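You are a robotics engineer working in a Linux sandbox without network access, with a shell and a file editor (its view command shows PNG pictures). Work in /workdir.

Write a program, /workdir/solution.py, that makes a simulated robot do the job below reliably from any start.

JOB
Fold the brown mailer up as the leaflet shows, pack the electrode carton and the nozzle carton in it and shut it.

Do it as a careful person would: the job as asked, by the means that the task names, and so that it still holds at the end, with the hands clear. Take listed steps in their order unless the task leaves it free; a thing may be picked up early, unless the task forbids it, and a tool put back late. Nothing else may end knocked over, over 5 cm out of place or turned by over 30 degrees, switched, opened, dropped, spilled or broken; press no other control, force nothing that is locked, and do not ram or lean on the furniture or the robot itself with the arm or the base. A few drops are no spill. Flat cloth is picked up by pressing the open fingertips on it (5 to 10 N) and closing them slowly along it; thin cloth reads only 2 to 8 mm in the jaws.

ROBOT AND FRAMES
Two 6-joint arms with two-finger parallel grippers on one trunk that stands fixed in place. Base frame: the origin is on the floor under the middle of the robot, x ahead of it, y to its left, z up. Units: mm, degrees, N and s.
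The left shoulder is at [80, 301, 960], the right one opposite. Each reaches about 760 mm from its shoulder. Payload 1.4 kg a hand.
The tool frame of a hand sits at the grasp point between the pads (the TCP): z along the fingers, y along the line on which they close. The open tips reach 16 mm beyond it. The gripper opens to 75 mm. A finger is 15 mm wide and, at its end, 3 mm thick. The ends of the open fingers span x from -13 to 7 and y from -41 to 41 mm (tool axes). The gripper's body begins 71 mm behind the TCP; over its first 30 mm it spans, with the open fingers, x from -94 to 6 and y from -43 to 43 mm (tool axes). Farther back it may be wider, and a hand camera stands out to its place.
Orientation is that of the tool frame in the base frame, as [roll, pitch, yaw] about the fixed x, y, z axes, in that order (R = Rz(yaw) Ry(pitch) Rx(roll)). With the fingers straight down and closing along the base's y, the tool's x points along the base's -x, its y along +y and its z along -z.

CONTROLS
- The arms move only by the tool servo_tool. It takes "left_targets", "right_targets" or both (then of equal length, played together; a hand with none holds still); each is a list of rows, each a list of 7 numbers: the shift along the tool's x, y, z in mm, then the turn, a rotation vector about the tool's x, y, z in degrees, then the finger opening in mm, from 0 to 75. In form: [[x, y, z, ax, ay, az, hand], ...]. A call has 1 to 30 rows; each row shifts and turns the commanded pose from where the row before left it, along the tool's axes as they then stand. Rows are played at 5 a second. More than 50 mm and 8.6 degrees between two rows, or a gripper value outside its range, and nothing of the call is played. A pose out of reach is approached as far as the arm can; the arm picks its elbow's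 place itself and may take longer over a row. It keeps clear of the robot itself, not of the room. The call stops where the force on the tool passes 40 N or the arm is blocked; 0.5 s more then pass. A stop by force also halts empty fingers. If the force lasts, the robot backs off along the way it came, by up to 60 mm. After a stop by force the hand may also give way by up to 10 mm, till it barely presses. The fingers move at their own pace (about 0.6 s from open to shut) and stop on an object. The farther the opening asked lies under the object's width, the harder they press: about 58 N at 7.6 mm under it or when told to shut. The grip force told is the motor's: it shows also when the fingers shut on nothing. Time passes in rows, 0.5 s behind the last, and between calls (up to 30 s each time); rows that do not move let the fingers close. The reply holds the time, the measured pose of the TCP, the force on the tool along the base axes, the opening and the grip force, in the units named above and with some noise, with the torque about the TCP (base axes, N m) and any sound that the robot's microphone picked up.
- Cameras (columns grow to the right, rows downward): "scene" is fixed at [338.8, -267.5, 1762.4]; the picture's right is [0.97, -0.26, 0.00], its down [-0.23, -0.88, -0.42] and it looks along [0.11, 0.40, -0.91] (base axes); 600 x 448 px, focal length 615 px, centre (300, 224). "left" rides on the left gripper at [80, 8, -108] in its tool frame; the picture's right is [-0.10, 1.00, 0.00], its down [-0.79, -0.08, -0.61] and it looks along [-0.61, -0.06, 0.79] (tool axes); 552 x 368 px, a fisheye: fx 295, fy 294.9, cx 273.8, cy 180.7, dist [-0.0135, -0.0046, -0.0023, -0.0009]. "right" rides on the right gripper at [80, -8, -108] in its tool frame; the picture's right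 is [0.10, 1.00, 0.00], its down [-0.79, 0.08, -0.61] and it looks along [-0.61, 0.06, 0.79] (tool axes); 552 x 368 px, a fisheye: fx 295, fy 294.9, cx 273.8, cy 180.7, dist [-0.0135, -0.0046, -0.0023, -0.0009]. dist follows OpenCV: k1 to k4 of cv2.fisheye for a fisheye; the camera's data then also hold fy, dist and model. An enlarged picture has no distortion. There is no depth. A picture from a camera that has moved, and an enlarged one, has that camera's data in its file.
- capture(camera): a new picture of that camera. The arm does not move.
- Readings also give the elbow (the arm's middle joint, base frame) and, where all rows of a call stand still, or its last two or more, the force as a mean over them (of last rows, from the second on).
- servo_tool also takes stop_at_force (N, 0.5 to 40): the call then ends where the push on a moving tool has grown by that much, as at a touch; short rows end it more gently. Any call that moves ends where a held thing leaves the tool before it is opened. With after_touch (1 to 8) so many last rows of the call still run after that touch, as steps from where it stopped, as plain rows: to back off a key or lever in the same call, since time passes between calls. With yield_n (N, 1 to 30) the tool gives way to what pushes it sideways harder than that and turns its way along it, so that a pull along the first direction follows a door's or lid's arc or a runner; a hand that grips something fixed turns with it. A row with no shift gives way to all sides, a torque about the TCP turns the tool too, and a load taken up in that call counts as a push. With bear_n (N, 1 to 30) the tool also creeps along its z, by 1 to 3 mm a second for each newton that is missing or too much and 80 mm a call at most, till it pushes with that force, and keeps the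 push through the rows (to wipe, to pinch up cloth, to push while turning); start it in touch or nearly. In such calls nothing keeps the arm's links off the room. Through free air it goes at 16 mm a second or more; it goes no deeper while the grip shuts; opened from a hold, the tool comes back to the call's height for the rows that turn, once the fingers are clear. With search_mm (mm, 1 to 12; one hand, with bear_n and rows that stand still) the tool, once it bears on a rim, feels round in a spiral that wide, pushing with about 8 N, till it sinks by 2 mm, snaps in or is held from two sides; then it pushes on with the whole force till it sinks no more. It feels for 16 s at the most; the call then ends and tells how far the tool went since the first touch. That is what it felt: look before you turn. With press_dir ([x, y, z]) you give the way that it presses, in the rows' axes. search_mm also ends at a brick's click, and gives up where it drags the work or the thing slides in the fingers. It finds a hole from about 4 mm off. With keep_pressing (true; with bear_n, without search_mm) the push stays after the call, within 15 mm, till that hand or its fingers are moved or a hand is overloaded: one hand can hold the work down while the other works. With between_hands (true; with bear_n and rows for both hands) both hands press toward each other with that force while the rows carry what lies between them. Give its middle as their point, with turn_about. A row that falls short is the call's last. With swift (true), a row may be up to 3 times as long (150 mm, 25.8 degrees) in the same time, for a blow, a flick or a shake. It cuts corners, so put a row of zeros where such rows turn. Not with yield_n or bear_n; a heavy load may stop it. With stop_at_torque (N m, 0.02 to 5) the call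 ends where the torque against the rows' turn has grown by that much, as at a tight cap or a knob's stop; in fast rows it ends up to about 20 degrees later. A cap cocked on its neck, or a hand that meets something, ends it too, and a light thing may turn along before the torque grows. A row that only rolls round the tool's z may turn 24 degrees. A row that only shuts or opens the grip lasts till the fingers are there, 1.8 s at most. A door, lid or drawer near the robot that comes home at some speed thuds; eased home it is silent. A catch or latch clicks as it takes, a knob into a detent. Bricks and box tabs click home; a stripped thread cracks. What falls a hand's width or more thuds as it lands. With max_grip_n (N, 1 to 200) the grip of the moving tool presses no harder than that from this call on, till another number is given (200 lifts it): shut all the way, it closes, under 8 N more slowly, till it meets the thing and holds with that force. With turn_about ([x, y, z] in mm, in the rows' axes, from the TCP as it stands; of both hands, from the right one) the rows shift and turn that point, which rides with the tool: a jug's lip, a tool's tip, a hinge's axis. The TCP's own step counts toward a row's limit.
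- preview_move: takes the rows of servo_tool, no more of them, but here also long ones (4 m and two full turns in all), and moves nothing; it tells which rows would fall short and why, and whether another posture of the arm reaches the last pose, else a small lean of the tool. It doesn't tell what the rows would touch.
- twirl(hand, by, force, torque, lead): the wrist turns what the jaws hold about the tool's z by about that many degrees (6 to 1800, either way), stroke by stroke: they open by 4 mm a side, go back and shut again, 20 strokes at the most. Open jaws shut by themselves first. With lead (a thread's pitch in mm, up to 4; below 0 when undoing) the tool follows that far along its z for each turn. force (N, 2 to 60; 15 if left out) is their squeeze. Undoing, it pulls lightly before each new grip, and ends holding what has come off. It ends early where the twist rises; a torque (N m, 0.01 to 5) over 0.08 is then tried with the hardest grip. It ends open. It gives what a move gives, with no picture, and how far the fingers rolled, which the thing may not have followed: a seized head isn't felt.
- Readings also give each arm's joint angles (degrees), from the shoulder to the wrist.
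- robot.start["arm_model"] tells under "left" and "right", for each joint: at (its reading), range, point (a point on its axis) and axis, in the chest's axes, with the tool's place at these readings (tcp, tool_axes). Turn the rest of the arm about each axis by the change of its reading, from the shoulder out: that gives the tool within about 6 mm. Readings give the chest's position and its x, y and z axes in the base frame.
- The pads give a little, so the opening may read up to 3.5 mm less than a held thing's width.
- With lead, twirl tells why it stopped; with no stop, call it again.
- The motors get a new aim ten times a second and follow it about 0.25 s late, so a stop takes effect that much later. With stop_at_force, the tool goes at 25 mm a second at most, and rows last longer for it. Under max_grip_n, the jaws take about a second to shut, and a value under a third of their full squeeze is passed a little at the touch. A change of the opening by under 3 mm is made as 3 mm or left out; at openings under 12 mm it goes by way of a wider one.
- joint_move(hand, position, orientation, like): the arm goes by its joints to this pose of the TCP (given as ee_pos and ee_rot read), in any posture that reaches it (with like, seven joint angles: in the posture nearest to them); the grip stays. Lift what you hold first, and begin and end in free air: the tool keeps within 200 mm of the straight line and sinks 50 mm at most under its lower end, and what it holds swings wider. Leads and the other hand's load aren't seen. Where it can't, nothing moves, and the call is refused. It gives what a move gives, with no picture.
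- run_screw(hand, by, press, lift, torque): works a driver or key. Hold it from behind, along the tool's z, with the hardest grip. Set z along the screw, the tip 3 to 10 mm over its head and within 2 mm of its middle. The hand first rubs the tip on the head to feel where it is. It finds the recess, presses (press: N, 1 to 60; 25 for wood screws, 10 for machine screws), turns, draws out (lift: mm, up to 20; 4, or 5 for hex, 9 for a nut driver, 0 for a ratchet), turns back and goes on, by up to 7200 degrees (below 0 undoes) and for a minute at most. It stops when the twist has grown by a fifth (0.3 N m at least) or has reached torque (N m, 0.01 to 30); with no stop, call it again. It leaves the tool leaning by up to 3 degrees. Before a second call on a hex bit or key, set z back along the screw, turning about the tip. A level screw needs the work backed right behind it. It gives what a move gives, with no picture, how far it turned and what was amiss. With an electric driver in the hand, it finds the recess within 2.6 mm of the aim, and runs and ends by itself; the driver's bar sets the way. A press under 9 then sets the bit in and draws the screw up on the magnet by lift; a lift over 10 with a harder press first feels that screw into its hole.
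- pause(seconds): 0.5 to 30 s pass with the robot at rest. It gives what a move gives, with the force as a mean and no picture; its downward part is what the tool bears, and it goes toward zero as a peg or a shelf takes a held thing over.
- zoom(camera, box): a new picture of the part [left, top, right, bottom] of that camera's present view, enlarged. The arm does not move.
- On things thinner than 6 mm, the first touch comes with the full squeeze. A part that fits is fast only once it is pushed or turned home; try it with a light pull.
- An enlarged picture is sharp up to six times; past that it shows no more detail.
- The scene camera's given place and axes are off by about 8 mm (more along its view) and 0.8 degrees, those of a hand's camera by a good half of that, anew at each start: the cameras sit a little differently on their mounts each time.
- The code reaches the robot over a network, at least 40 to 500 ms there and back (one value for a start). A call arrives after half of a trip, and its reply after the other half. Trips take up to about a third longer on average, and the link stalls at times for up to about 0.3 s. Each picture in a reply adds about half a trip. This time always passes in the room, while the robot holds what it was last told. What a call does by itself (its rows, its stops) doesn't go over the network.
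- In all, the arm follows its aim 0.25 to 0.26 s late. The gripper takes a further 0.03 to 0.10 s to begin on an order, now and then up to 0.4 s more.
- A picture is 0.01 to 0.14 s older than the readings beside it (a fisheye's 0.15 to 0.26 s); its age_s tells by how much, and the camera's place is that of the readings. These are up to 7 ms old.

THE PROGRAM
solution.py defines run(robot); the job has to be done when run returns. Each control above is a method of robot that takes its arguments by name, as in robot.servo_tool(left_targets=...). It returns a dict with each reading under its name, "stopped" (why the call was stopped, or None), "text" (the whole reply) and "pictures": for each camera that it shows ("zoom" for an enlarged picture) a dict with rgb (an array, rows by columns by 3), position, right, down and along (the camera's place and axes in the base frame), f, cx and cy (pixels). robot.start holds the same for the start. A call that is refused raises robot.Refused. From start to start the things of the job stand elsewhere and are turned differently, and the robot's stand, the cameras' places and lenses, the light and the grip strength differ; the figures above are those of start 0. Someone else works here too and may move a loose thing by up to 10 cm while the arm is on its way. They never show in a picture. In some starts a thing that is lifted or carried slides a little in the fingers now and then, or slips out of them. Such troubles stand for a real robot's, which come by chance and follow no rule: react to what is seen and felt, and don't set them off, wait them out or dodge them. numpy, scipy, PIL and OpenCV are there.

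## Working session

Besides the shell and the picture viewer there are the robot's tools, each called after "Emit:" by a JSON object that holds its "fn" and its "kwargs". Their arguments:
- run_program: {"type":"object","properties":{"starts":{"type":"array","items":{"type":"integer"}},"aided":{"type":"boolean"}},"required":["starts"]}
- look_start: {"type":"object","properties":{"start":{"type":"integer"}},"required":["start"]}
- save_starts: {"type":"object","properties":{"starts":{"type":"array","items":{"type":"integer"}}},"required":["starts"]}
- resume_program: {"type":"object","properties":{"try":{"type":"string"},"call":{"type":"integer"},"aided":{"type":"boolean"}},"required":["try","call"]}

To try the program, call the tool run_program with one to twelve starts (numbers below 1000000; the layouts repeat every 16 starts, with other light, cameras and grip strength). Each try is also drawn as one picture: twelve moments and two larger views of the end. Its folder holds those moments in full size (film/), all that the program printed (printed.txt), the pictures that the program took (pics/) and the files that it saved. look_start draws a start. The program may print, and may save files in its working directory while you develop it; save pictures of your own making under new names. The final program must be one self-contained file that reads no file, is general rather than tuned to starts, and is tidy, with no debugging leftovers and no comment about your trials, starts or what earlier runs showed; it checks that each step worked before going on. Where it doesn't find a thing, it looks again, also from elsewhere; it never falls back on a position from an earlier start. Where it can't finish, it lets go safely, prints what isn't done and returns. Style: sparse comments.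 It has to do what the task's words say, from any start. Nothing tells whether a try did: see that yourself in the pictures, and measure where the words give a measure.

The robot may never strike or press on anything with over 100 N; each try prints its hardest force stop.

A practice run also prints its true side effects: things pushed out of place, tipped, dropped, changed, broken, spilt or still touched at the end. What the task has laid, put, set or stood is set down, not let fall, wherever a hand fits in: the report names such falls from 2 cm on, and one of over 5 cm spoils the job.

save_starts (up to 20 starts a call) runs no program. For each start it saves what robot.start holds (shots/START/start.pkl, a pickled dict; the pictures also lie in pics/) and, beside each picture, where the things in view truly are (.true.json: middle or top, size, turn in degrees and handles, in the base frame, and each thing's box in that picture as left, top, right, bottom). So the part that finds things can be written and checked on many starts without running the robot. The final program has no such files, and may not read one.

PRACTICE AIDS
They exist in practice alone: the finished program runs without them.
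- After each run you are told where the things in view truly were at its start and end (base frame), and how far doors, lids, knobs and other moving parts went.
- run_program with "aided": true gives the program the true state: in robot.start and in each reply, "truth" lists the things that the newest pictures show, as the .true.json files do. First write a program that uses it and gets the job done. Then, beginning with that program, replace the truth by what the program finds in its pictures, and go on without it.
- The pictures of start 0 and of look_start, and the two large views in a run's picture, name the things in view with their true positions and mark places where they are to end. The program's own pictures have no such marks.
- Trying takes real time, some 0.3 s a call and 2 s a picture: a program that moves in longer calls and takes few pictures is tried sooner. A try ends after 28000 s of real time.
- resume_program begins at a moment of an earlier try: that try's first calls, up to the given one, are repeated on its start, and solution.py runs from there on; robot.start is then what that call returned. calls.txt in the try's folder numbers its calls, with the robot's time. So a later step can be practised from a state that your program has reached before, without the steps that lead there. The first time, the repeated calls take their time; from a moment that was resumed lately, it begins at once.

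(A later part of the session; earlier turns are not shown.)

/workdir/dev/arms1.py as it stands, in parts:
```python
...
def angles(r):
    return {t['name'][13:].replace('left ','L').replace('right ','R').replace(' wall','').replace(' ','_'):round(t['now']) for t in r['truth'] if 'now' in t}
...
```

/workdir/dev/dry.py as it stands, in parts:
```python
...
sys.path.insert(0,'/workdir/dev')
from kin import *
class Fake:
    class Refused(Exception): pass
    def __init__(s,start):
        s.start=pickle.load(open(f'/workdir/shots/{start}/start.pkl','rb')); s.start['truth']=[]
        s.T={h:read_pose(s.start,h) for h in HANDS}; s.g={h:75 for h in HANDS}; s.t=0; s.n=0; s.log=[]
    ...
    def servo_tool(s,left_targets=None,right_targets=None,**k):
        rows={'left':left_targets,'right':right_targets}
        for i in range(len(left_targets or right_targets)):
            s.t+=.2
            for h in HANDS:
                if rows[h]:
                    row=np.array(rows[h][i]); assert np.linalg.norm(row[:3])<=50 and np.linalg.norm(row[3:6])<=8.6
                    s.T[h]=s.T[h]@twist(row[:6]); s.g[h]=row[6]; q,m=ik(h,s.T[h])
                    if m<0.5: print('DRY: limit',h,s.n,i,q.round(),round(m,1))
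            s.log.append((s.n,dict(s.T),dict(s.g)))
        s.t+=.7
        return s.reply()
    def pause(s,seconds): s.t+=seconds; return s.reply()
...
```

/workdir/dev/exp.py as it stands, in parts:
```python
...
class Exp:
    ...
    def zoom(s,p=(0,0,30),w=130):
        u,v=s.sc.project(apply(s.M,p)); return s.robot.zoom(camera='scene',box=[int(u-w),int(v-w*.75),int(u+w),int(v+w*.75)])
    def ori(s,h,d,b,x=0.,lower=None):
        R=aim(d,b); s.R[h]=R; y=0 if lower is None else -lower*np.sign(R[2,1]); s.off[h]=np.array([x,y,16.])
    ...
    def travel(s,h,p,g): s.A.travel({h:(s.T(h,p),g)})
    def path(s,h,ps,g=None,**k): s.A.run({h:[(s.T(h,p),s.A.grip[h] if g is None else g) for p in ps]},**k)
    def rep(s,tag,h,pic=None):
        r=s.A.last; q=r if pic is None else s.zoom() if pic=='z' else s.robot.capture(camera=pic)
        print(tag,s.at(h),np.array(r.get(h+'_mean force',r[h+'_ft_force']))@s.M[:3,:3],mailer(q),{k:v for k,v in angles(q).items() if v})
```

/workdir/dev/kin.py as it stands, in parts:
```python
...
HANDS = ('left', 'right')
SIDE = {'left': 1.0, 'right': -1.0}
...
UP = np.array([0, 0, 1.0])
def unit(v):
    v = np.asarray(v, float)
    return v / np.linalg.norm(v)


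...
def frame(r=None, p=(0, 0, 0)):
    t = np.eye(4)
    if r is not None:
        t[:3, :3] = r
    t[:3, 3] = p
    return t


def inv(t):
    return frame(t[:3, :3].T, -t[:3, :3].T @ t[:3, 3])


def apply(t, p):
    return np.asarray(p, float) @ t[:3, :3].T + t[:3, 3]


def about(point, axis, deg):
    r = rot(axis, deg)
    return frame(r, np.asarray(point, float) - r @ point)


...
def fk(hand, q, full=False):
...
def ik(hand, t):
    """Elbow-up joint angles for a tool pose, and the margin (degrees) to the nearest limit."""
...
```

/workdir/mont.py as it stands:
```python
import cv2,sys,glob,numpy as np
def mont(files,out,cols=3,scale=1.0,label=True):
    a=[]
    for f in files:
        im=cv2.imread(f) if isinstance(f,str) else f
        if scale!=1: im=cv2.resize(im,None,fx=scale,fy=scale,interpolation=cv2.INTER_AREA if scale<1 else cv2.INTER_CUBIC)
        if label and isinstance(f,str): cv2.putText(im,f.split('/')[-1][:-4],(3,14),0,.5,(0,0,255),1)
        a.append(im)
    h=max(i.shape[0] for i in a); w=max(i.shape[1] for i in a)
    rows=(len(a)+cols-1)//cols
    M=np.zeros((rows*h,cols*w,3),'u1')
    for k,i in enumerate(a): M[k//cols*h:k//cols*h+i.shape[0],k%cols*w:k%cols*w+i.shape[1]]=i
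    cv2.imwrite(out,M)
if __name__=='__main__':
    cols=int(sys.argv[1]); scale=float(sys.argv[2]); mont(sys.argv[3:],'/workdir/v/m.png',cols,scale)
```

Emit:
{"fn": "resume_program", "kwargs": {"try": "006_start14", "call": 1}}

```text
start 14: the program crashed; ended at 8 s after 3 calls; force stops 0; side effects: sp box is still touched; picture: runs/009_start14/film.png
truly, at the start (base frame, mm): brown mailer middle [374.0, 60.0, 741.0], turned -86.0 degrees; electrode carton middle [340.0, 415.0, 748.0], turned 61.0 degrees; brown mailer inside top [378.0, 61.0, 743.0], turned -86.0 degrees; nozzle carton middle [440.0, -198.0, 748.0], turned 62.0 degrees; brown mailer left wall top middle [362.0, 211.0, 741.0], turned to -0.0 degrees (shut 90.0, open 0.0); brown mailer left outer wall middle [365.0, 178.0, 741.0], turned to -0.0 degrees (shut 90.0, open 0.0); brown mailer right front ear middle [303.0, -53.0, 741.0], turned to -0.0 degrees (shut 90.0, open 0.0); brown mailer left inner wall middle [360.0, 243.0, 741.0], turned to -0.0 degrees (shut 90.0, open 0.0); brown mailer left front ear middle [286.0, 161.0, 741.0], turned to -0.0 degrees (shut 90.0, open 0.0); brown mailer left back ear middle [445.0, 174.0, 741.0], turned to 0.0 degrees (shut 90.0, open 0.0); brown mailer front wall middle [293.0, 54.0, 741.0], turned to 0.0 degrees (shut 90.0, open 0.0); brown mailer right outer wall middle [383.0, -57.0, 741.0], turned to -0.0 degrees (shut 90.0, open 0.0); brown mailer right wall top middle [385.0, -90.0, 741.0], turned to -0.0 degrees (shut 90.0, open 0.0); brown mailer right inner wall middle [388.0, -122.0, 741.0], turned to -0.0 degrees (shut 90.0, open 0.0); brown mailer back wall middle [455.0, 67.0, 741.0], turned to -0.0 degrees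 (shut 90.0, open 0.0); brown mailer left lid wing middle [526.0, 171.0, 741.0], turned to 0.0 degrees (shut 90.0, open 0.0)
truly, at the end (base frame, mm): brown mailer middle [374.0, 60.0, 741.0], turned -86.0 degrees; electrode carton middle [340.0, 415.0, 748.0], turned 61.0 degrees; brown mailer inside top [378.0, 61.0, 743.0], turned -86.0 degrees; nozzle carton middle [440.0, -198.0, 748.0], turned 62.0 degrees; brown mailer left outer wall middle [365.0, 178.0, 742.0], turned to 0.0 degrees (shut 90.0, open 0.0); brown mailer left back ear middle [445.0, 174.0, 742.0], turned to 0.0 degrees (shut 90.0, open 0.0); brown mailer back wall middle [455.0, 67.0, 742.0], turned to 0.0 degrees (shut 90.0, open 0.0); brown mailer left wall top middle [362.0, 211.0, 742.0], turned to -0.0 degrees (shut 90.0, open 0.0); brown mailer left front ear middle [286.0, 161.0, 742.0], turned to 0.0 degrees (shut 90.0, open 0.0); brown mailer front wall middle [293.0, 54.0, 742.0], turned to 0.0 degrees (shut 90.0, open 0.0); brown mailer left inner wall middle [360.0, 243.0, 742.0], turned to -0.0 degrees (shut 90.0, open 0.0); brown mailer left lid wing middle [526.0, 171.0, 742.0], turned to -0.0 degrees (shut 90.0, open 0.0); brown mailer lid middle [534.0, 73.0, 742.0], turned to -0.0 degrees (shut 90.0, open 0.0); brown mailer right back ear middle [461.0, -41.0, 742.0], turned to 0.0 degrees (shut 90.0, open 0.0); brown mailer right outer wall middle [383.0, -57.0, 742.0], turned to 0.0 degrees (shut 90.0, open 0.0); brown mailer right front ear middle [303.0, -53.0, 742.0], turned to -0.0 degrees (shut 90.0, open 0.0)
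truly, parts that move: brown mailer left wall top turns from 90 (shut) to 0 (open) degrees: -0 at the start, -0 to -0 on the way, -0 at the end; brown mailer left outer wall turns from 90 (shut) to 0 (open) degrees: -0 at the start, -0 to -0 on the way, 0 at the end; brown mailer right front ear turns from 90 (shut) to 0 (open) degrees: -0 at the start, -0 to -0 on the way, -0 at the end; brown mailer left inner wall turns from 90 (shut) to 0 (open) degrees: -0 at the start, -0 to -0 on the way, -0 at the end; brown mailer left front ear turns from 90 (shut) to 0 (open) degrees: -0 at the start, -0 to -0 on the way, 0 at the end; brown mailer left back ear turns from 90 (shut) to 0 (open) degrees: 0 at the start, 0 to 0 on the way, 0 at the end; brown mailer front wall turns from 90 (shut) to 0 (open) degrees: 0 at the start, 0 to 0 on the way, 0 at the end; brown mailer right outer wall turns from 90 (shut) to 0 (open) degrees: -0 at the start, -0 to -0 on the way, 0 at the end
Traceback (most recent call last):
  File "solution.py", line 6, in run
    E.ori(L,[.5,0,-1],[-1,0,0],x=6); E.travel(L,(-55,20,50),30); E.path(L,[(-55,20,8),(-55,20,-5)],hold=3); E.rep('hold',L)
                                                                                                            ~~~~~^^^^^^^^^^
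  File "/workdir/dev/exp.py", line 16, in rep
    print(tag,s.at(h),np.array(r.get(h+'_mean force',r[h+'_ft_force']))@s.M[:3,:3],mailer(q),{k:v for k,v in angles(q).items() if v})
                                                                                   ~~~~~~^^^
  File "/workdir/dev/arms1.py", line 32, in mailer
    m=[t for t in r['truth'] if t['name']=='brown mailer']
                  ~^^^^^^^^^
KeyError: 'truth'
```

Emit:
{"fn": "resume_program", "kwargs": {"try": "006_start14", "call": 1, "aided": true}}

```text
start 14: the program ran to its end; ended at 48 s after 23 calls; force stops 0; side effects: sp box is still touched; picture: runs/010_start14/film.png
truly, at the start (base frame, mm): brown mailer middle [374.0, 60.0, 741.0], turned -86.0 degrees; electrode carton middle [340.0, 415.0, 748.0], turned 61.0 degrees; brown mailer inside top [378.0, 61.0, 743.0], turned -86.0 degrees; nozzle carton middle [440.0, -198.0, 748.0], turned 62.0 degrees; brown mailer left wall top middle [362.0, 211.0, 741.0], turned to -0.0 degrees (shut 90.0, open 0.0); brown mailer left outer wall middle [365.0, 178.0, 741.0], turned to -0.0 degrees (shut 90.0, open 0.0); brown mailer right front ear middle [303.0, -53.0, 741.0], turned to -0.0 degrees (shut 90.0, open 0.0); brown mailer left inner wall middle [360.0, 243.0, 741.0], turned to -0.0 degrees (shut 90.0, open 0.0); brown mailer left front ear middle [286.0, 161.0, 741.0], turned to -0.0 degrees (shut 90.0, open 0.0); brown mailer left back ear middle [445.0, 174.0, 741.0], turned to 0.0 degrees (shut 90.0, open 0.0); brown mailer front wall middle [293.0, 54.0, 741.0], turned to 0.0 degrees (shut 90.0, open 0.0); brown mailer right outer wall middle [383.0, -57.0, 741.0], turned to -0.0 degrees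 (shut 90.0, open 0.0); brown mailer right wall top middle [385.0, -90.0, 741.0], turned to -0.0 degrees (shut 90.0, open 0.0); brown mailer right inner wall middle [388.0, -122.0, 741.0], turned to -0.0 degrees (shut 90.0, open 0.0); brown mailer back wall middle [455.0, 67.0, 741.0], turned to -0.0 degrees (shut 90.0, open 0.0); brown mailer left lid wing middle [526.0, 171.0, 741.0], turned to 0.0 degrees (shut 90.0, open 0.0)
truly, at the end (base frame, mm): brown mailer middle [374.0, 60.0, 741.0], turned -86.0 degrees; electrode carton middle [340.0, 415.0, 748.0], turned 61.0 degrees; brown mailer inside top [378.0, 60.0, 743.0], turned -86.0 degrees; nozzle carton middle [440.0, -198.0, 748.0], turned 62.0 degrees; brown mailer left outer wall middle [365.0, 178.0, 742.0], turned to 0.0 degrees (shut 90.0, open 0.0); brown mailer front wall middle [294.0, 54.0, 742.0], turned to 0.0 degrees (shut 90.0, open 0.0); brown mailer right front ear middle [303.0, -53.0, 742.0], turned to -0.0 degrees (shut 90.0, open 0.0); brown mailer left back ear middle [445.0, 173.0, 742.0], turned to 0.0 degrees (shut 90.0, open 0.0); brown mailer back wall middle [455.0, 66.0, 741.0], turned to 0.0 degrees (shut 90.0, open 0.0); brown mailer left wall top middle [362.0, 210.0, 742.0], turned to -0.0 degrees (shut 90.0, open 0.0); brown mailer left front ear middle [286.0, 161.0, 742.0], turned to 0.0 degrees (shut 90.0, open 0.0); brown mailer right outer wall middle [383.0, -58.0, 742.0], turned to 0.0 degrees (shut 90.0, open 0.0); brown mailer left inner wall middle [360.0, 242.0, 742.0], turned to -0.0 degrees (shut 90.0, open 0.0); brown mailer right wall top middle [386.0, -90.0, 742.0], turned to -0.0 degrees (shut 90.0, open 0.0); brown mailer left lid wing middle [527.0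, 171.0, 741.0], turned to 0.0 degrees (shut 90.0, open 0.0); brown mailer lid middle [534.0, 72.0, 742.0], turned to -0.0 degrees (shut 90.0, open 0.0)
truly, parts that move: brown mailer left wall top turns from 90 (shut) to 0 (open) degrees: -0 at the start, -0 to -0 on the way, -0 at the end; brown mailer left outer wall turns from 90 (shut) to 0 (open) degrees: -0 at the start, -0 to -0 on the way, 0 at the end; brown mailer right front ear turns from 90 (shut) to 0 (open) degrees: -0 at the start, -0 to -0 on the way, -0 at the end; brown mailer left inner wall turns from 90 (shut) to 0 (open) degrees: -0 at the start, -0 to -0 on the way, -0 at the end; brown mailer left front ear turns from 90 (shut) to 0 (open) degrees: -0 at the start, -0 to -0 on the way, 0 at the end; brown mailer left back ear turns from 90 (shut) to 0 (open) degrees: 0 at the start, 0 to 0 on the way, 0 at the end; brown mailer front wall turns from 90 (shut) to 0 (open) degrees: 0 at the start, 0 to 0 on the way, 0 at the end; brown mailer right outer wall turns from 90 (shut) to 0 (open) degrees: -0 at the start, -0 to -0 on the way, 0 at the end
hold [-53.   19.9   1.8] [-2.6 -2.2 14.6] ([374.0, 60.0, 741.0], -86.0, 0) {}
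3 [  48.3 -121.8    5. ] [-0.2 -0.   0.3] ([374.0, 60.0, 741.0], -86.0, 0) {}
0 [  47.8 -120.6    2.7] [-0.2 -0.4  1.1] ([374.0, 60.0, 741.0], -86.0, 0) {}
-2 [  48.4 -121.     0.7] [-0.2 -0.2  1.1] ([374.0, 60.0, 741.0], -86.0, 0) {}
-4 [  48.9 -121.3   -0.4] [ 1.7 -1.7  3.9] ([374.0, 60.0, 741.0], -86.0, 0) {}
edge [  50.  -118.9   -1.3] [ -0.9 -13.1  15.8] ([374.0, 60.0, 741.0], -86.0, 0) {}
3 [  49.8 -107.6    5.5] [-1.6  0.3 -1.1] ([374.0, 60.0, 741.0], -86.0, 0) {}
10 [  48.6 -104.4   11.8] [-1.8  0.6 -1.2] ([374.0, 60.0, 741.0], -86.0, 0) {}
20 [ 48.6 -99.9  20.5] [-0.7 -0.1 -1.2] ([374.0, 60.0, 741.0], -86.0, 0) {}
45 [ 50.  -83.7  37.6] [-0.6 -0.1 -1.5] ([374.0, 60.0, 741.0], -86.0, 0) {}
back [ 49.7 -96.9  17.3] [0.2 0.4 1.3] ([374.0, 60.0, 741.0], -86.0, 0) {}
90 [ 49.  -50.   52.3] [ 2.3 -1.3  0.6] ([374.0, 60.0, 741.0], -86.0, 0) {}
back [ 49.4 -96.3  16.6] [0.6 0.  1.2] ([374.0, 60.0, 741.0], -86.0, 0) {}
NOTE ['right hand out of reach, approached as far as the arm can: row 7 (row 7: the arm would meet the other arm; short by 13.0 mm and 0.0 degrees)']
120 [ 49.7 -37.4  50.9] [ 1.4 -1.4  0.8] ([374.0, 60.0, 741.0], -86.0, 0) {}
back [  49.8 -107.8   21.5] [0.1 0.2 1.1] ([374.0, 60.0, 741.0], -86.0, 0) {}
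10s [  50.1 -108.    21.2] [0.3 0.2 0.7] ([374.0, 60.0, 741.0], -86.0, 0) {}
```

```bash
cd /workdir; python3 mont.py 4 0.7 $(ls runs/010*/pics/*png | tail -4)
```

```text
(no output)
```

View /workdir/v/m.png

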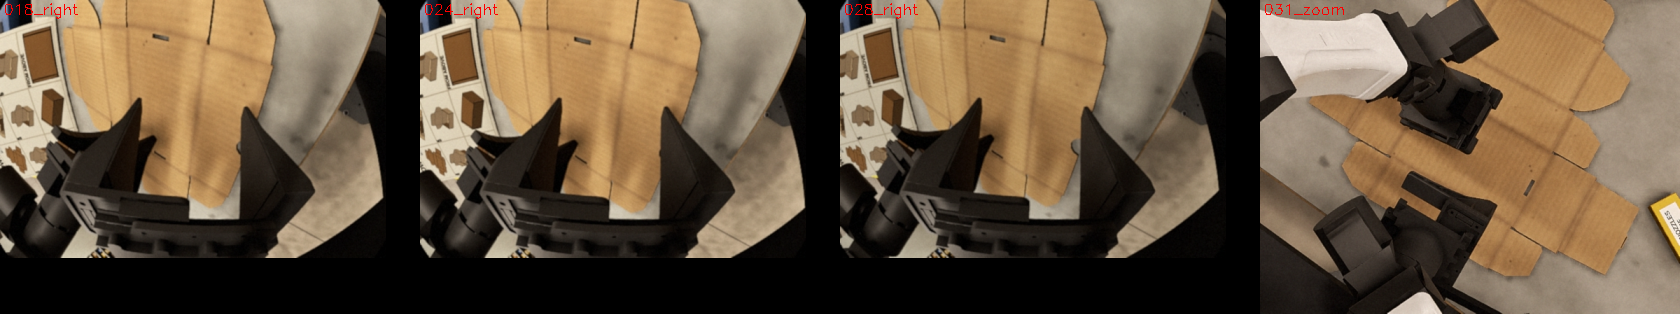

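```bash
cd /workdir; cat > solution.py <<'E'
import sys; sys.path.insert(0,'/workdir/dev')
from exp import *
def run(robot):
    E=Exp(robot); L,R=HANDS
    E.zoom()
    E.ori(L,[.7,0,-1],[-1,0,0],x=6); E.travel(L,(-70,20,50),30); E.path(L,[(-70,20,8),(-70,20,-6)],hold=3); E.rep('hold',L)
    E.ori(R,[-.0,.1,-1],[1,0,0],lower=37.5); X=75; E.travel(R,(X,-115,50),75)
    E.path(R,[(X,-116,5),(X,-116,-4)],hold=3); E.rep('touch',R)
    E.path(R,[(X,-106,-3)],hold=2,step=3); E.rep('in',R)
    for z in (-1,1,4,8): E.path(R,[(X,-105,z)],hold=2,step=1); E.rep(z,R)
    def arc(a,r): return (X,-51.5-r*np.cos(np.radians(a)),1.5+r*np.sin(np.radians(a)))
    E.path(R,[arc(20,50)],hold=2,step=4); E.rep('20',R,R)
    if angles(E.A.last).get('front',0)<5: return
    for top in (45,90,120):
        E.path(R,[arc(a,45) for a in range(30,top+1,15)],hold=3); E.rep(top,R)
        E.path(R,[arc(a,45) for a in range(top,14,-15)],hold=3); E.rep('back',R,R if top>50 else None)
    E.A.last=robot.pause(seconds=10); E.rep('10s',R,'z')
E
python3 dev/dry.py 14 | tail -2
```

```text
20 [ 75.  -98.5  18.6] [0. 0. 0.] None {}
calls 12 time 21
```

Emit:
{"fn": "resume_program", "kwargs": {"try": "006_start14", "call": 1, "aided": true}}

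```text
start 14: the program ran to its end; ended at 24 s after 12 calls; force stops 0; side effects: sp box is still touched; picture: runs/011_start14/film.png
truly, at the start (base frame, mm): brown mailer middle [374.0, 60.0, 741.0], turned -86.0 degrees; electrode carton middle [340.0, 415.0, 748.0], turned 61.0 degrees; brown mailer inside top [378.0, 61.0, 743.0], turned -86.0 degrees; nozzle carton middle [440.0, -198.0, 748.0], turned 62.0 degrees; brown mailer left wall top middle [362.0, 211.0, 741.0], turned to -0.0 degrees (shut 90.0, open 0.0); brown mailer left outer wall middle [365.0, 178.0, 741.0], turned to -0.0 degrees (shut 90.0, open 0.0); brown mailer right front ear middle [303.0, -53.0, 741.0], turned to -0.0 degrees (shut 90.0, open 0.0); brown mailer left inner wall middle [360.0, 243.0, 741.0], turned to -0.0 degrees (shut 90.0, open 0.0); brown mailer left front ear middle [286.0, 161.0, 741.0], turned to -0.0 degrees (shut 90.0, open 0.0); brown mailer left back ear middle [445.0, 174.0, 741.0], turned to 0.0 degrees (shut 90.0, open 0.0); brown mailer front wall middle [293.0, 54.0, 741.0], turned to 0.0 degrees (shut 90.0, open 0.0); brown mailer right outer wall middle [383.0, -57.0, 741.0], turned to -0.0 degrees (shut 90.0, open 0.0); brown mailer right wall top middle [385.0, -90.0, 741.0], turned to -0.0 degrees (shut 90.0, open 0.0); brown mailer right inner wall middle [388.0, -122.0, 741.0], turned to -0.0 degrees (shut 90.0, open 0.0); brown mailer back wall middle [455.0, 67.0, 741.0], turned to -0.0 degrees (shut 90.0, open 0.0); brown mailer left lid wing middle [526.0, 171.0, 741.0], turned to 0.0 degrees (shut 90.0, open 0.0)
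truly, at the end (base frame, mm): brown mailer middle [375.0, 59.0, 741.0], turned -85.0 degrees; electrode carton middle [340.0, 415.0, 748.0], turned 61.0 degrees; brown mailer inside top [379.0, 60.0, 743.0], turned -85.0 degrees; nozzle carton middle [440.0, -198.0, 748.0], turned 62.0 degrees; brown mailer left outer wall middle [365.0, 177.0, 742.0], turned to 0.1 degrees (shut 90.0, open 0.0); brown mailer right front ear middle [304.0, -54.0, 742.0], turned to -0.0 degrees (shut 90.0, open 0.0); brown mailer left back ear middle [445.0, 173.0, 742.0], turned to 0.1 degrees (shut 90.0, open 0.0); brown mailer left wall top middle [363.0, 210.0, 742.0], turned to -0.0 degrees (shut 90.0, open 0.0); brown mailer front wall middle [294.0, 53.0, 742.0], turned to 0.0 degrees (shut 90.0, open 0.0); brown mailer right outer wall middle [384.0, -58.0, 742.0], turned to -0.0 degrees (shut 90.0, open 0.0); brown mailer back wall middle [455.0, 66.0, 741.0], turned to 0.0 degrees (shut 90.0, open 0.0); brown mailer left front ear middle [287.0, 160.0, 742.0], turned to 0.0 degrees (shut 90.0, open 0.0); brown mailer right wall top middle [387.0, -91.0, 742.0], turned to -0.0 degrees (shut 90.0, open 0.0); brown mailer left inner wall middle [360.0, 242.0, 742.0], turned to -0.0 degrees (shut 90.0, open 0.0); brown mailer right inner wall middle [389.0, -123.0, 742.0], turned to -0.0 degrees (shut 90.0, open 0.0); brown mailer left lid wing middle [527.0, 170.0, 742.0], turned to 0.0 degrees (shut 90.0, open 0.0)
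truly, parts that move: brown mailer left wall top turns from 90 (shut) to 0 (open) degrees: -0 at the start, -0 to -0 on the way, -0 at the end; brown mailer left outer wall turns from 90 (shut) to 0 (open) degrees: -0 at the start, -0 to 0.1 on the way, 0.1 at the end; brown mailer right front ear turns from 90 (shut) to 0 (open) degrees: -0 at the start, -0 to -0 on the way, -0 at the end; brown mailer left inner wall turns from 90 (shut) to 0 (open) degrees: -0 at the start, -0 to -0 on the way, -0 at the end; brown mailer left front ear turns from 90 (shut) to 0 (open) degrees: -0 at the start, -0 to -0 on the way, 0 at the end; brown mailer left back ear turns from 90 (shut) to 0 (open) degrees: 0 at the start, 0 to 0.1 on the way, 0.1 at the end; brown mailer front wall turns from 90 (shut) to 0 (open) degrees: 0 at the start, 0 to 0 on the way, 0 at the end; brown mailer right outer wall turns from 90 (shut) to 0 (open) degrees: -0 at the start, -0 to -0 on the way, -0 at the end
hold [-66.9  19.    1.3] [-5.8 -4.  18.9] ([374.0, 60.0, 741.0], -86.0, 0) {}
touch [  73.2 -114.7   -1.1] [ 0.1 -0.1  1. ] ([374.0, 60.0, 741.0], -86.0, 0) {}
in [  74.7 -108.7   -0.3] [ 1.1 -2.4  0.3] ([374.0, 60.0, 741.0], -85.0, 0) {}
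-1 [  75.6 -108.5    0.6] [-0.6 -1.2 -0.6] ([374.0, 60.0, 741.0], -85.0, 0) {}
1 [  74.3 -106.5    2.9] [-0.6 -0.2 -1.5] ([374.0, 60.0, 741.0], -85.0, 0) {}
4 [  72.3 -104.7    5.5] [-0.2 -0.1 -1. ] ([374.0, 60.0, 741.0], -85.0, 0) {}
8 [  73.2 -104.5    9.3] [-2.   1.1 -1.4] ([374.0, 60.0, 741.0], -85.0, 0) {}
20 [ 73.4 -98.2  19.7] [ 0.4 -0.4 -0.7] ([375.0, 59.0, 741.0], -85.0, 0) {}
```

```bash
cd /workdir; python3 mont.py 4 0.7 $(ls runs/011*/pics/*png | tail -4)
```

```text
(no output)
```

View /workdir/v/m.png

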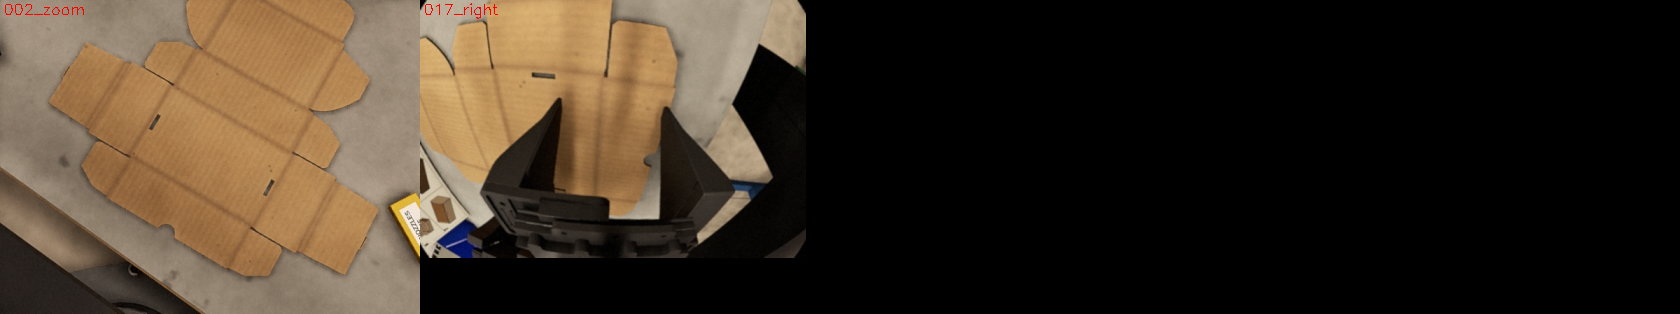

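```bash
cd /workdir; cat > solution.py <<'E'
import sys; sys.path.insert(0,'/workdir/dev')
from exp import *
def run(robot):
    E=Exp(robot); L,R=HANDS
    E.zoom()
    X=25
    E.ori(L,[.7,0,-1],[-1,0,0],x=6); E.travel(L,(X,30,50),30); E.path(L,[(X,30,8),(X,30,-6)],hold=3); E.rep('hold',L)
    E.ori(R,[-.0,.3,-1],[1,0,0],lower=37.5);  E.travel(R,(X,-115,50),75)
    E.path(R,[(X,-115,5),(X,-115,-4)],hold=3); E.rep('touch',R)
    E.path(R,[(X,-108,-3.5),(X,-98,-3)],hold=2,step=3); E.rep('in',R)
    for z in (-1,1,4,8): E.path(R,[(X,-98,z)],hold=2,step=1); E.rep(z,R)
    def arc(a,r): return (X,-51.5-r*np.cos(np.radians(a)),1.5+r*np.sin(np.radians(a)))
    E.path(R,[arc(20,47)],hold=2,step=4); E.rep('20',R,R)
    if angles(E.A.last).get('front',0)<5: return
    E.path(L,[(X,30,15),(-60,30,15),(-60,30,-5)])
    E.path(R,[(70,)+arc(20,47)[1:]]); X=70
    for top in (45,90,120):
        E.path(R,[arc(a,45) for a in range(30,top+1,15)],hold=3); E.rep(top,R)
        E.path(R,[arc(a,45) for a in range(top,14,-15)],hold=3); E.rep('back',R,R if top>50 else None)
    E.A.last=robot.pause(seconds=10); E.rep('10s',R,'z')
E
python3 dev/dry.py 14 | tail -2
```

```text
20 [ 25.  -95.7  17.6] [0. 0. 0.] None {}
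calls 12 time 21
```

Emit:
{"fn": "resume_program", "kwargs": {"try": "006_start14", "call": 1, "aided": true}}

```text
start 14: the program ran to its end; ended at 23 s after 12 calls; force stops 0; side effects: sp box is still touched; picture: runs/012_start14/film.png
truly, at the start (base frame, mm): brown mailer middle [374.0, 60.0, 741.0], turned -86.0 degrees; electrode carton middle [340.0, 415.0, 748.0], turned 61.0 degrees; brown mailer inside top [378.0, 61.0, 743.0], turned -86.0 degrees; nozzle carton middle [440.0, -198.0, 748.0], turned 62.0 degrees; brown mailer left wall top middle [362.0, 211.0, 741.0], turned to -0.0 degrees (shut 90.0, open 0.0); brown mailer left outer wall middle [365.0, 178.0, 741.0], turned to -0.0 degrees (shut 90.0, open 0.0); brown mailer right front ear middle [303.0, -53.0, 741.0], turned to -0.0 degrees (shut 90.0, open 0.0); brown mailer left inner wall middle [360.0, 243.0, 741.0], turned to -0.0 degrees (shut 90.0, open 0.0); brown mailer left front ear middle [286.0, 161.0, 741.0], turned to -0.0 degrees (shut 90.0, open 0.0); brown mailer left back ear middle [445.0, 174.0, 741.0], turned to 0.0 degrees (shut 90.0, open 0.0); brown mailer front wall middle [293.0, 54.0, 741.0], turned to 0.0 degrees (shut 90.0, open 0.0); brown mailer right outer wall middle [383.0, -57.0, 741.0], turned to -0.0 degrees (shut 90.0, open 0.0); brown mailer right wall top middle [385.0, -90.0, 741.0], turned to -0.0 degrees (shut 90.0, open 0.0); brown mailer right inner wall middle [388.0, -122.0, 741.0], turned to -0.0 degrees (shut 90.0, open 0.0); brown mailer back wall middle [455.0, 67.0, 741.0], turned to -0.0 degrees (shut 90.0, open 0.0); brown mailer left lid wing middle [526.0, 171.0, 741.0], turned to 0.0 degrees (shut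 90.0, open 0.0)
truly, at the end (base frame, mm): brown mailer middle [374.0, 60.0, 741.0], turned -86.0 degrees; electrode carton middle [340.0, 415.0, 748.0], turned 61.0 degrees; brown mailer inside top [378.0, 60.0, 743.0], turned -86.0 degrees; nozzle carton middle [440.0, -198.0, 748.0], turned 62.0 degrees; brown mailer back wall middle [455.0, 66.0, 741.0], turned to 0.0 degrees (shut 90.0, open 0.0); brown mailer right back ear middle [462.0, -41.0, 741.0], turned to 0.0 degrees (shut 90.0, open 0.0); brown mailer right outer wall middle [383.0, -58.0, 741.0], turned to 0.0 degrees (shut 90.0, open 0.0); brown mailer front wall middle [294.0, 53.0, 742.0], turned to -0.0 degrees (shut 90.0, open 0.0); brown mailer right wall top middle [386.0, -91.0, 742.0], turned to -0.0 degrees (shut 90.0, open 0.0); brown mailer lid middle [534.0, 72.0, 742.0], turned to -0.0 degrees (shut 90.0, open 0.0); brown mailer left back ear middle [445.0, 173.0, 742.0], turned to 0.0 degrees (shut 90.0, open 0.0); brown mailer right front ear middle [303.0, -54.0, 742.0], turned to 0.0 degrees (shut 90.0, open 0.0); brown mailer right inner wall middle [388.0, -123.0, 742.0], turned to -0.0 degrees (shut 90.0, open 0.0); brown mailer left outer wall middle [365.0, 177.0, 742.0], turned to 0.0 degrees (shut 90.0, open 0.0); brown mailer right lid wing middle [542.0, -26.0, 742.0], turned to 0.0 degrees (shut 90.0, open 0.0); brown mailer left front ear middle [286.0, 161.0, 742.0], turned to -0.0 degrees (shut 90.0, open 0.0)
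truly, parts that move: brown mailer left wall top turns from 90 (shut) to 0 (open) degrees: -0 at the start, -0 to -0 on the way, -0 at the end; brown mailer left outer wall turns from 90 (shut) to 0 (open) degrees: -0 at the start, -0 to -0 on the way, 0 at the end; brown mailer right front ear turns from 90 (shut) to 0 (open) degrees: -0 at the start, -0 to -0 on the way, 0 at the end; brown mailer left inner wall turns from 90 (shut) to 0 (open) degrees: -0 at the start, -0 to -0 on the way, -0 at the end; brown mailer left front ear turns from 90 (shut) to 0 (open) degrees: -0 at the start, -0 to -0 on the way, -0 at the end; brown mailer left back ear turns from 90 (shut) to 0 (open) degrees: 0 at the start, 0 to 0 on the way, 0 at the end; brown mailer front wall turns from 90 (shut) to 0 (open) degrees: 0 at the start, 0 to 0 on the way, -0 at the end; brown mailer right outer wall turns from 90 (shut) to 0 (open) degrees: -0 at the start, -0 to -0 on the way, 0 at the end
hold [27.2 28.6  2.3] [-5.2 -3.3 15.9] ([374.0, 60.0, 741.0], -86.0, 0) {}
NOTE ['right hand out of reach, approached as far as the arm can: row 13 (row 13: the arm would meet the other arm; short by 25.0 mm and 4.0 degrees)']
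NOTE ['right hand out of reach, approached as far as the arm can: row 1 (row 1: the arm would meet the other arm; short by 23.0 mm and 0.0 degrees)']
touch [109.9 -52.3  85.4] [ 1.2 -2.2  0. ] ([374.0, 60.0, 741.0], -86.0, 0) {}
in [116.2 -35.6  83.7] [-0.7  0.2 -0.1] ([374.0, 60.0, 741.0], -86.0, 0) {}
-1 [115.7 -35.   85.5] [ 0.   0.1 -1.6] ([374.0, 60.0, 741.0], -86.0, 0) {}
1 [115.3 -35.1  87.3] [-0.8  0.1 -1.3] ([374.0, 60.0, 741.0], -86.0, 0) {}
4 [116.1 -34.3  91.2] [-0.6 -0.3 -1.2] ([374.0, 60.0, 741.0], -86.0, 0) {}
8 [116.2 -34.5  94.3] [-0.3 -0.1 -1.3] ([374.0, 60.0, 741.0], -86.0, 0) {}
20 [116.9 -32.1 103.9] [-0.7  0.1 -1.2] ([374.0, 60.0, 741.0], -86.0, 0) {}
```

```bash
cd /workdir; python3 mont.py 4 0.7 $(ls runs/012*/pics/*png | tail -4)
```

```text
(no output)
```

View /workdir/v/m.png

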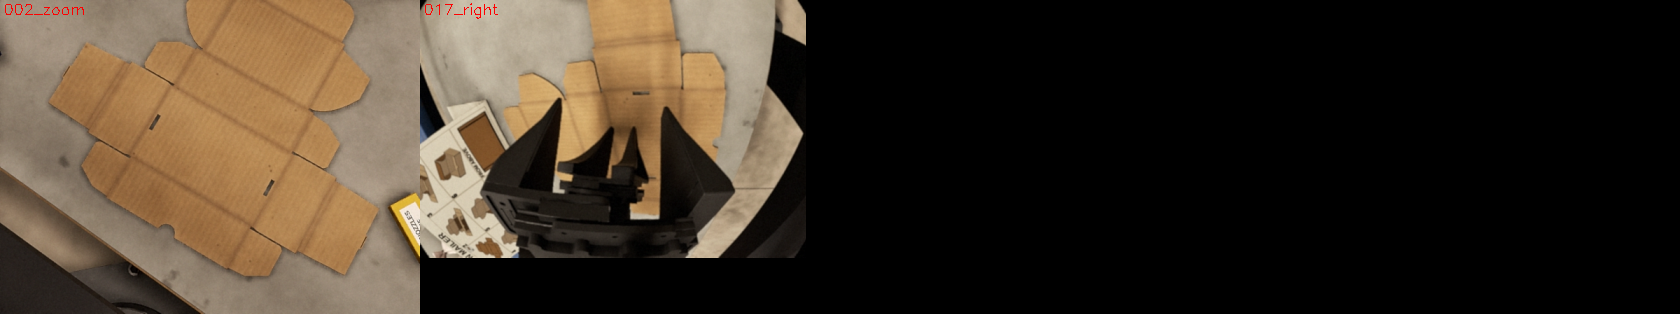

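```bash
cd /workdir/dev; cat > model.py <<'E'
import numpy as np, cv2
from kin import *

CARD = 3.0
EAR = [(85, 55.2), (129, 55.2), (132.7, 59), (132.7, 93), (108, 107.4), (85, 109.3)]
WING = [(76.8, 113.5), (86, 115), (95, 119), (104, 125.5), (113, 135.5), (121, 146), (127.7, 156.5),
        (127.7, 187), (76.8, 204.7)]


def mirrored(half):
    return half + [(-x, y) for x, y in half[::-1]]


def make_panels():
    """name: (parent, point on the crease, its axis, outline in the flat blank), parents first."""
    panels = {
        'floor': (None, None, None, mirrored([(88.3, -51.5), (88.3, 51.5)])),
        'front': ('floor', (0, -51.5), (-1, 0), mirrored([(3, -100.7), (8.5, -104.5), (11, -111), (85, -111), (85, -51.5)])),
        'back': ('floor', (0, 51.5), (1, 0), mirrored([(85, 51.5), (85, 109.8)])),
        'lid': ('back', (0, 109.8), (1, 0), mirrored([(76.8, 109.8), (76.8, 210)])),
        'tuck': ('lid', (0, 210), (1, 0), mirrored([(73, 210), (73, 241), (71.4, 249), (66.8, 256), (60, 260.6), (52, 262.2)])),
    }
    for side, s in (('L', -1), ('R', 1)):
        for name, parent, x, outline in (
                ('front ear', 'front', 85, [(x, -y) for x, y in EAR[::-1]]),
                ('back ear', 'back', 85, EAR),
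                ('wing', 'lid', 76.8, WING),
                ('outer', 'floor', 88.3, [(88.3, -53.3), (147.3, -53.3), (147.3, 53.3), (88.3, 53.3)]),
                ('top', 'outer' + side, 147.3, [(147.3, -49.3), (154, -49), (154, 49), (147.3, 49.3)]),
                ('inner', 'top' + side, 154, [(154, -49), (211.7, -46), (211.7, -10), (214.7, -8), (214.7, 8),
                                              (211.7, 10), (211.7, 46), (154, 49)])):
            panels[name + side] = (parent, (s * x, 0), (0, -s), [(s * a, b) for a, b in outline][::s])
    return {k: (p, c, a, np.array(o, float)) for k, (p, c, a, o) in panels.items()}


PANELS = make_panels()


def panel_frames(pose, folds):
    """Where each panel's flat-blank coordinates lie once the creases are folded by these angles."""
    out = {}
    for name, (parent, crease, axis, _) in PANELS.items():
        out[name] = pose if parent is None else out[parent] @ about((*crease, CARD / 2), (*axis, 0), folds.get(name, 0.0))
    return out


def block(x0, x1, y0, y1, z0, z1):
    return np.array([(x, y, z) for x in (x0, x1) for y in (y0, y1) for z in (z0, z1)], float)


def rod(a, b, r):
    d = unit(b - a)
    u = unit(np.cross(d, (0.3, 0.5, 0.81)))
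    ring = [r * (np.cos(t) * u + np.sin(t) * np.cross(d, u)) for t in np.arange(10) * np.pi / 5]
    return np.concatenate([a + ring, b + ring])


FINGER = [(16, -5.5, 3), (-7, -28, 6), (-29, -53, 14), (-45, -75, 21), (-54, -94, 24), (-71, -94, 24)]


def hand_parts(hand, grip):
    parts = []
    for s in (-1, 1):
        rings = [block(x, 6.5, s * grip / 2, s * (grip / 2 + t), z, z) for z, x, t in FINGER]
        parts += [np.concatenate(pair) for pair in zip(rings, rings[1:])]
    y = 8 * SIDE[hand]
    return parts + [block(-94, 6, -43, 43, -71, -95), block(-94, -74, -15, 15, -95, -125),
                    rod(np.array([-44, 0, -95.]), np.array([-44, 0, -197.]), 30),
                    block(-20, 80, y - 5, y + 5, -127, -117), block(70, 101, y - 15, y + 15, -137, -100)]


def arm_parts(hand, q, grip, base=np.eye(4)):
    """Convex pieces of an arm, fingers first."""
    tool, p, a = fk(hand, q, True)
    wrist = apply(tool, (-44, 0, -166.3))
    ahead = a[4] * SIDE[hand]
    links = [rod(wrist + 30 * ahead, wrist + 92 * ahead, 32), rod(p[3] - 38 * a[3], p[3] + 38 * a[3], 33),
             rod(p[3], wrist + 55 * ahead, 25), rod(p[2] + 50 * unit(np.cross(p[3] - p[2], a[2])), p[3], 38),
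             rod(p[2] - 50 * a[2], p[2] + 50 * a[2], 45), rod(p[1], p[2], 40)]
    return [apply(base, v) for v in [apply(tool, v) for v in hand_parts(hand, grip)] + links]
E
cat > viz.py <<'E'
import numpy as np, cv2, functools
from model import *
from scipy.spatial import ConvexHull, cKDTree
def surf(v,step):
    h=ConvexHull(v+np.random.default_rng(0).normal(0,1e-3,v.shape)); out=[]
    for t in h.simplices:
        a,b,c=v[t]; n=int(max(np.linalg.norm(a-b),np.linalg.norm(a-c),np.linalg.norm(c-b))/step)+1
        i,j=np.mgrid[:n+1,:n+1]; k=i+j<=n
        out.append(a+np.outer(i[k]/n,b-a)+np.outer(j[k]/n,c-a))
    p=np.concatenate(out); _,ix=np.unique(np.round(p/(step*.7)),axis=0,return_index=True); return np.r_[p[ix],v]
@functools.lru_cache(None)
def hand_cloud(h,g):
    ps=hand_parts(h,g); return np.concatenate([surf(v,2.5 if i%5<2 and i<10 else 6) for i,v in enumerate(ps)])
def arm_cloud(h,T,g):
    q=ik(h,T)[0]; ls=arm_parts(h,q,g)[15:]; out=[apply(T,hand_cloud(h,round(g)))]
    for v in ls:
        a,b=v[:10],v[10:]; n=int(np.linalg.norm(a[0]-b[0])/15)+1
        out+= [a+(b-a)*i/n for i in range(n+1)]+[(a+a.mean(0))/2,(b+b.mean(0))/2]
    return np.concatenate(out)
def gap(TL,gL,TR,gR):
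    return cKDTree(arm_cloud('left',TL,gL)).query(arm_cloud('right',TR,gR)[::2],distance_upper_bound=120)[0].min()
SDF={}
for k,(_,_,_,o) in PANELS.items():
    m=np.zeros((1200,1200),'u1'); cv2.fillPoly(m,[np.round((o+300)*2).astype('i4')],1); SDF[k]=cv2.distanceTransform(1-m,cv2.DIST_L2,5)/2
def panel_gaps(cloud,M,folds):
    out={}
    for k,F in panel_frames(M,folds).items():
        p=apply(inv(F),cloud); ij=np.clip(np.round((p[:,:2]+300)*2),0,1199).astype(int)
        out[k]=np.hypot(SDF[k][ij[:,1],ij[:,0]],np.maximum(abs(p[:,2]-1.5)-1.5,0)).min()
    return out
def render(M,folds,hands,eye=(0,-1,.8),scale=1.0,size=(440,400),centre=(0,20,70),extra=(),title=''):
    z=-unit(M[:3,:3]@np.array(eye,float)); x=unit(np.cross(z,UP)) if abs(z[2])<.999 else M[:3,0]; y=np.cross(z,x); C=np.array([x,y,z]); c=apply(M,centre)
    W,H=size; im=np.full((H,W,3),235,'u1'); Z=np.full((H,W),1e9)
    def poly(P,col,edge=False):
        p=(P-c)@C.T; uv=p[:,:2]*scale+(W/2,H/2)
        n=sum(np.cross(a,b) for a,b in zip(p,np.roll(p,-1,0)))
        if np.linalg.norm(n)<1e-6: return
        n=unit(n); x0,y0=np.clip(np.floor(uv.min(0)).astype(int)-1,0,(W,H)); x1,y1=np.clip(np.ceil(uv.max(0)).astype(int)+2,0,(W,H))
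        if x1<=x0 or y1<=y0: return
        m=np.zeros((y1-y0,x1-x0),'u1'); pts=[np.round((uv-(x0,y0))*16).astype('i4')]; cv2.fillPoly(m,pts,1,shift=4)
        if edge: cv2.polylines(m,pts,True,2,shift=4)
        X,Y=np.meshgrid((np.arange(x0,x1)-W/2)/scale,(np.arange(y0,y1)-H/2)/scale)
        d=np.clip((n@p[0]-n[0]*X-n[1]*Y)/(n[2] if abs(n[2])>1e-3 else 1e-3),p[:,2].min(),p[:,2].max())
        k=(m>0)&(d<Z[y0:y1,x0:x1]); Z[y0:y1,x0:x1][k]=d[k]; sh=.5+.5*abs(n@unit([.3,.5,.8]))
        im[y0:y1,x0:x1][k]=np.array(col)*sh; im[y0:y1,x0:x1][k&(m==2)]=(20,40,70)
    for k,F in panel_frames(M,folds).items():
        o=PANELS[k][3]
        for zz,col in((0,(70,130,190)),(3,(130,190,235))): poly(apply(F,np.c_[o,np.full(len(o),zz)]),col,True)
    sol=[(v,(200,110,90) if h=='left' else (90,170,90)) for h,(T,g) in hands.items() for v in arm_parts(h,ik(h,T)[0],g)[:19]]+list(extra)
    for v,col in sol:
        for t in ConvexHull(v+np.random.default_rng(0).normal(0,1e-3,v.shape)).simplices: poly(v[t],col)
    cv2.putText(im,title,(3,14),0,.45,(0,0,200),1)
    return im
E
python3 - <<'E'
import re
s=open('dry.py').read()
s=s.replace("            s.log.append((s.n,dict(s.T),dict(s.g)))","""            s.log.append((s.n,dict(s.T),dict(s.g)))
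            d=gap(s.T['left'],s.g['left'],s.T['right'],s.g['right'])
            if d<worst[0]: worst=(round(d),i)""").replace("        for i in range(len(left_targets or right_targets)):","        worst=(999,0)\n        for i in range(len(left_targets or right_targets)):").replace("        s.t+=.7\n","        s.t+=.7\n        if worst[0]<35: print('DRY: call',s.n+1,'arm gap',worst)\n").replace("from kin import *","from viz import *")
s=s.replace("s.t=0;","s.T={h:frame(np.diag([-1,1,-1.]),(260,480*SIDE[h],980)) for h in HANDS} if park else s.T; s.start.update({h+'_ee_pos':s.T[h][:3,3] for h in HANDS}); s.t=0;").replace("def __init__(s,start):","def __init__(s,start,park=True):")
open('dry.py','w').write(s)
E
cd ..; for r in 010 012; do cp runs/${r}*/solution.py .; python3 dev/dry.py 14 | grep DRY; echo; done
```

```text
DRY: call 4 arm gap (32, 12)
DRY: call 9 arm gap (31, 5)
DRY: call 10 arm gap (29, 0)
DRY: call 11 arm gap (27, 3)
DRY: call 12 arm gap (21, 0)
DRY: call 14 arm gap (7, 4)
DRY: call 15 arm gap (7, 0)
DRY: call 16 arm gap (1, 4)
DRY: call 17 arm gap (1, 0)
DRY: call 19 arm gap (1, 9)
DRY: call 20 arm gap (1, 1)

DRY: call 4 arm gap (0, 13)
DRY: call 5 arm gap (14, 0)
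DRY: call 6 arm gap (0, 6)
DRY: call 7 arm gap (1, 3)
DRY: call 8 arm gap (0, 1)
DRY: call 9 arm gap (1, 4)
DRY: call 10 arm gap (0, 1)
DRY: call 11 arm gap (1, 4)
```

```bash
cd /workdir; cat > solution.py <<'E'
import sys; sys.path.insert(0,'/workdir/dev')
from exp import *
def run(robot):
    E=Exp(robot); L,R=HANDS
    E.zoom()
    X=25
    E.ori(R,[-.0,.3,-1],[1,0,0],lower=37.5);  E.travel(R,(X,-115,40),75)
    E.ori(L,[.7,0,-1],[-1,0,0],x=6); E.travel(L,(X-60,100,70),30); E.path(L,[(X,100,8),(X,100,-6)],hold=3); E.rep('hold',L)
    E.path(R,[(X,-115,5),(X,-115,-4)],hold=3); E.rep('touch',R)
    E.path(R,[(X,-108,-3.5),(X,-98,-3)],hold=2,step=3); E.rep('in',R)
    for z in (-1,1,4,8): E.path(R,[(X,-98,z)],hold=2,step=1); E.rep(z,R)
    def arc(a,r): return (X,-51.5-r*np.cos(np.radians(a)),1.5+r*np.sin(np.radians(a)))
    E.path(R,[arc(20,47)],hold=2,step=4); E.rep('20',R,R)
    if angles(E.A.last).get('front',99)<5: return
    E.path(L,[(X,100,15),(-75,35,15),(-75,35,-5)])
    E.path(R,[(70,)+arc(20,47)[1:]]); X=70
    for top in (45,90,120):
        E.path(R,[arc(a,45) for a in range(30,top+1,15)],hold=3); E.rep(top,R)
        E.path(R,[arc(a,45) for a in range(top,14,-15)],hold=3); E.rep('back',R,R if top>50 else None)
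    E.A.last=robot.pause(seconds=10); E.rep('10s',R,'z')
E
python3 dev/dry.py 14 | grep -E "DRY|calls"
```

```text
DRY: call 13 arm gap (4, 5)
DRY: call 14 arm gap (6, 0)
DRY: call 15 arm gap (15, 0)
DRY: call 16 arm gap (12, 2)
DRY: call 17 arm gap (15, 0)
DRY: call 18 arm gap (12, 5)
DRY: call 20 arm gap (15, 0)
DRY: call 21 arm gap (12, 7)
calls 24 time 48
```

```bash
cd /workdir; sed -i 's/    E.path(L,\[(X,100,15),(-75,35,15),(-75,35,-5)\])/    E.path(L,[(X,100,15),(-75,100,15),(-75,35,15),(-75,35,-5)])/' solution.py; python3 dev/dry.py 14 | grep -E "DRY|calls"
```

```text
DRY: call 13 arm gap (4, 6)
DRY: call 14 arm gap (6, 0)
DRY: call 15 arm gap (15, 0)
DRY: call 16 arm gap (12, 2)
DRY: call 17 arm gap (15, 0)
DRY: call 18 arm gap (12, 5)
DRY: call 20 arm gap (15, 0)
DRY: call 21 arm gap (12, 7)
calls 24 time 49
```

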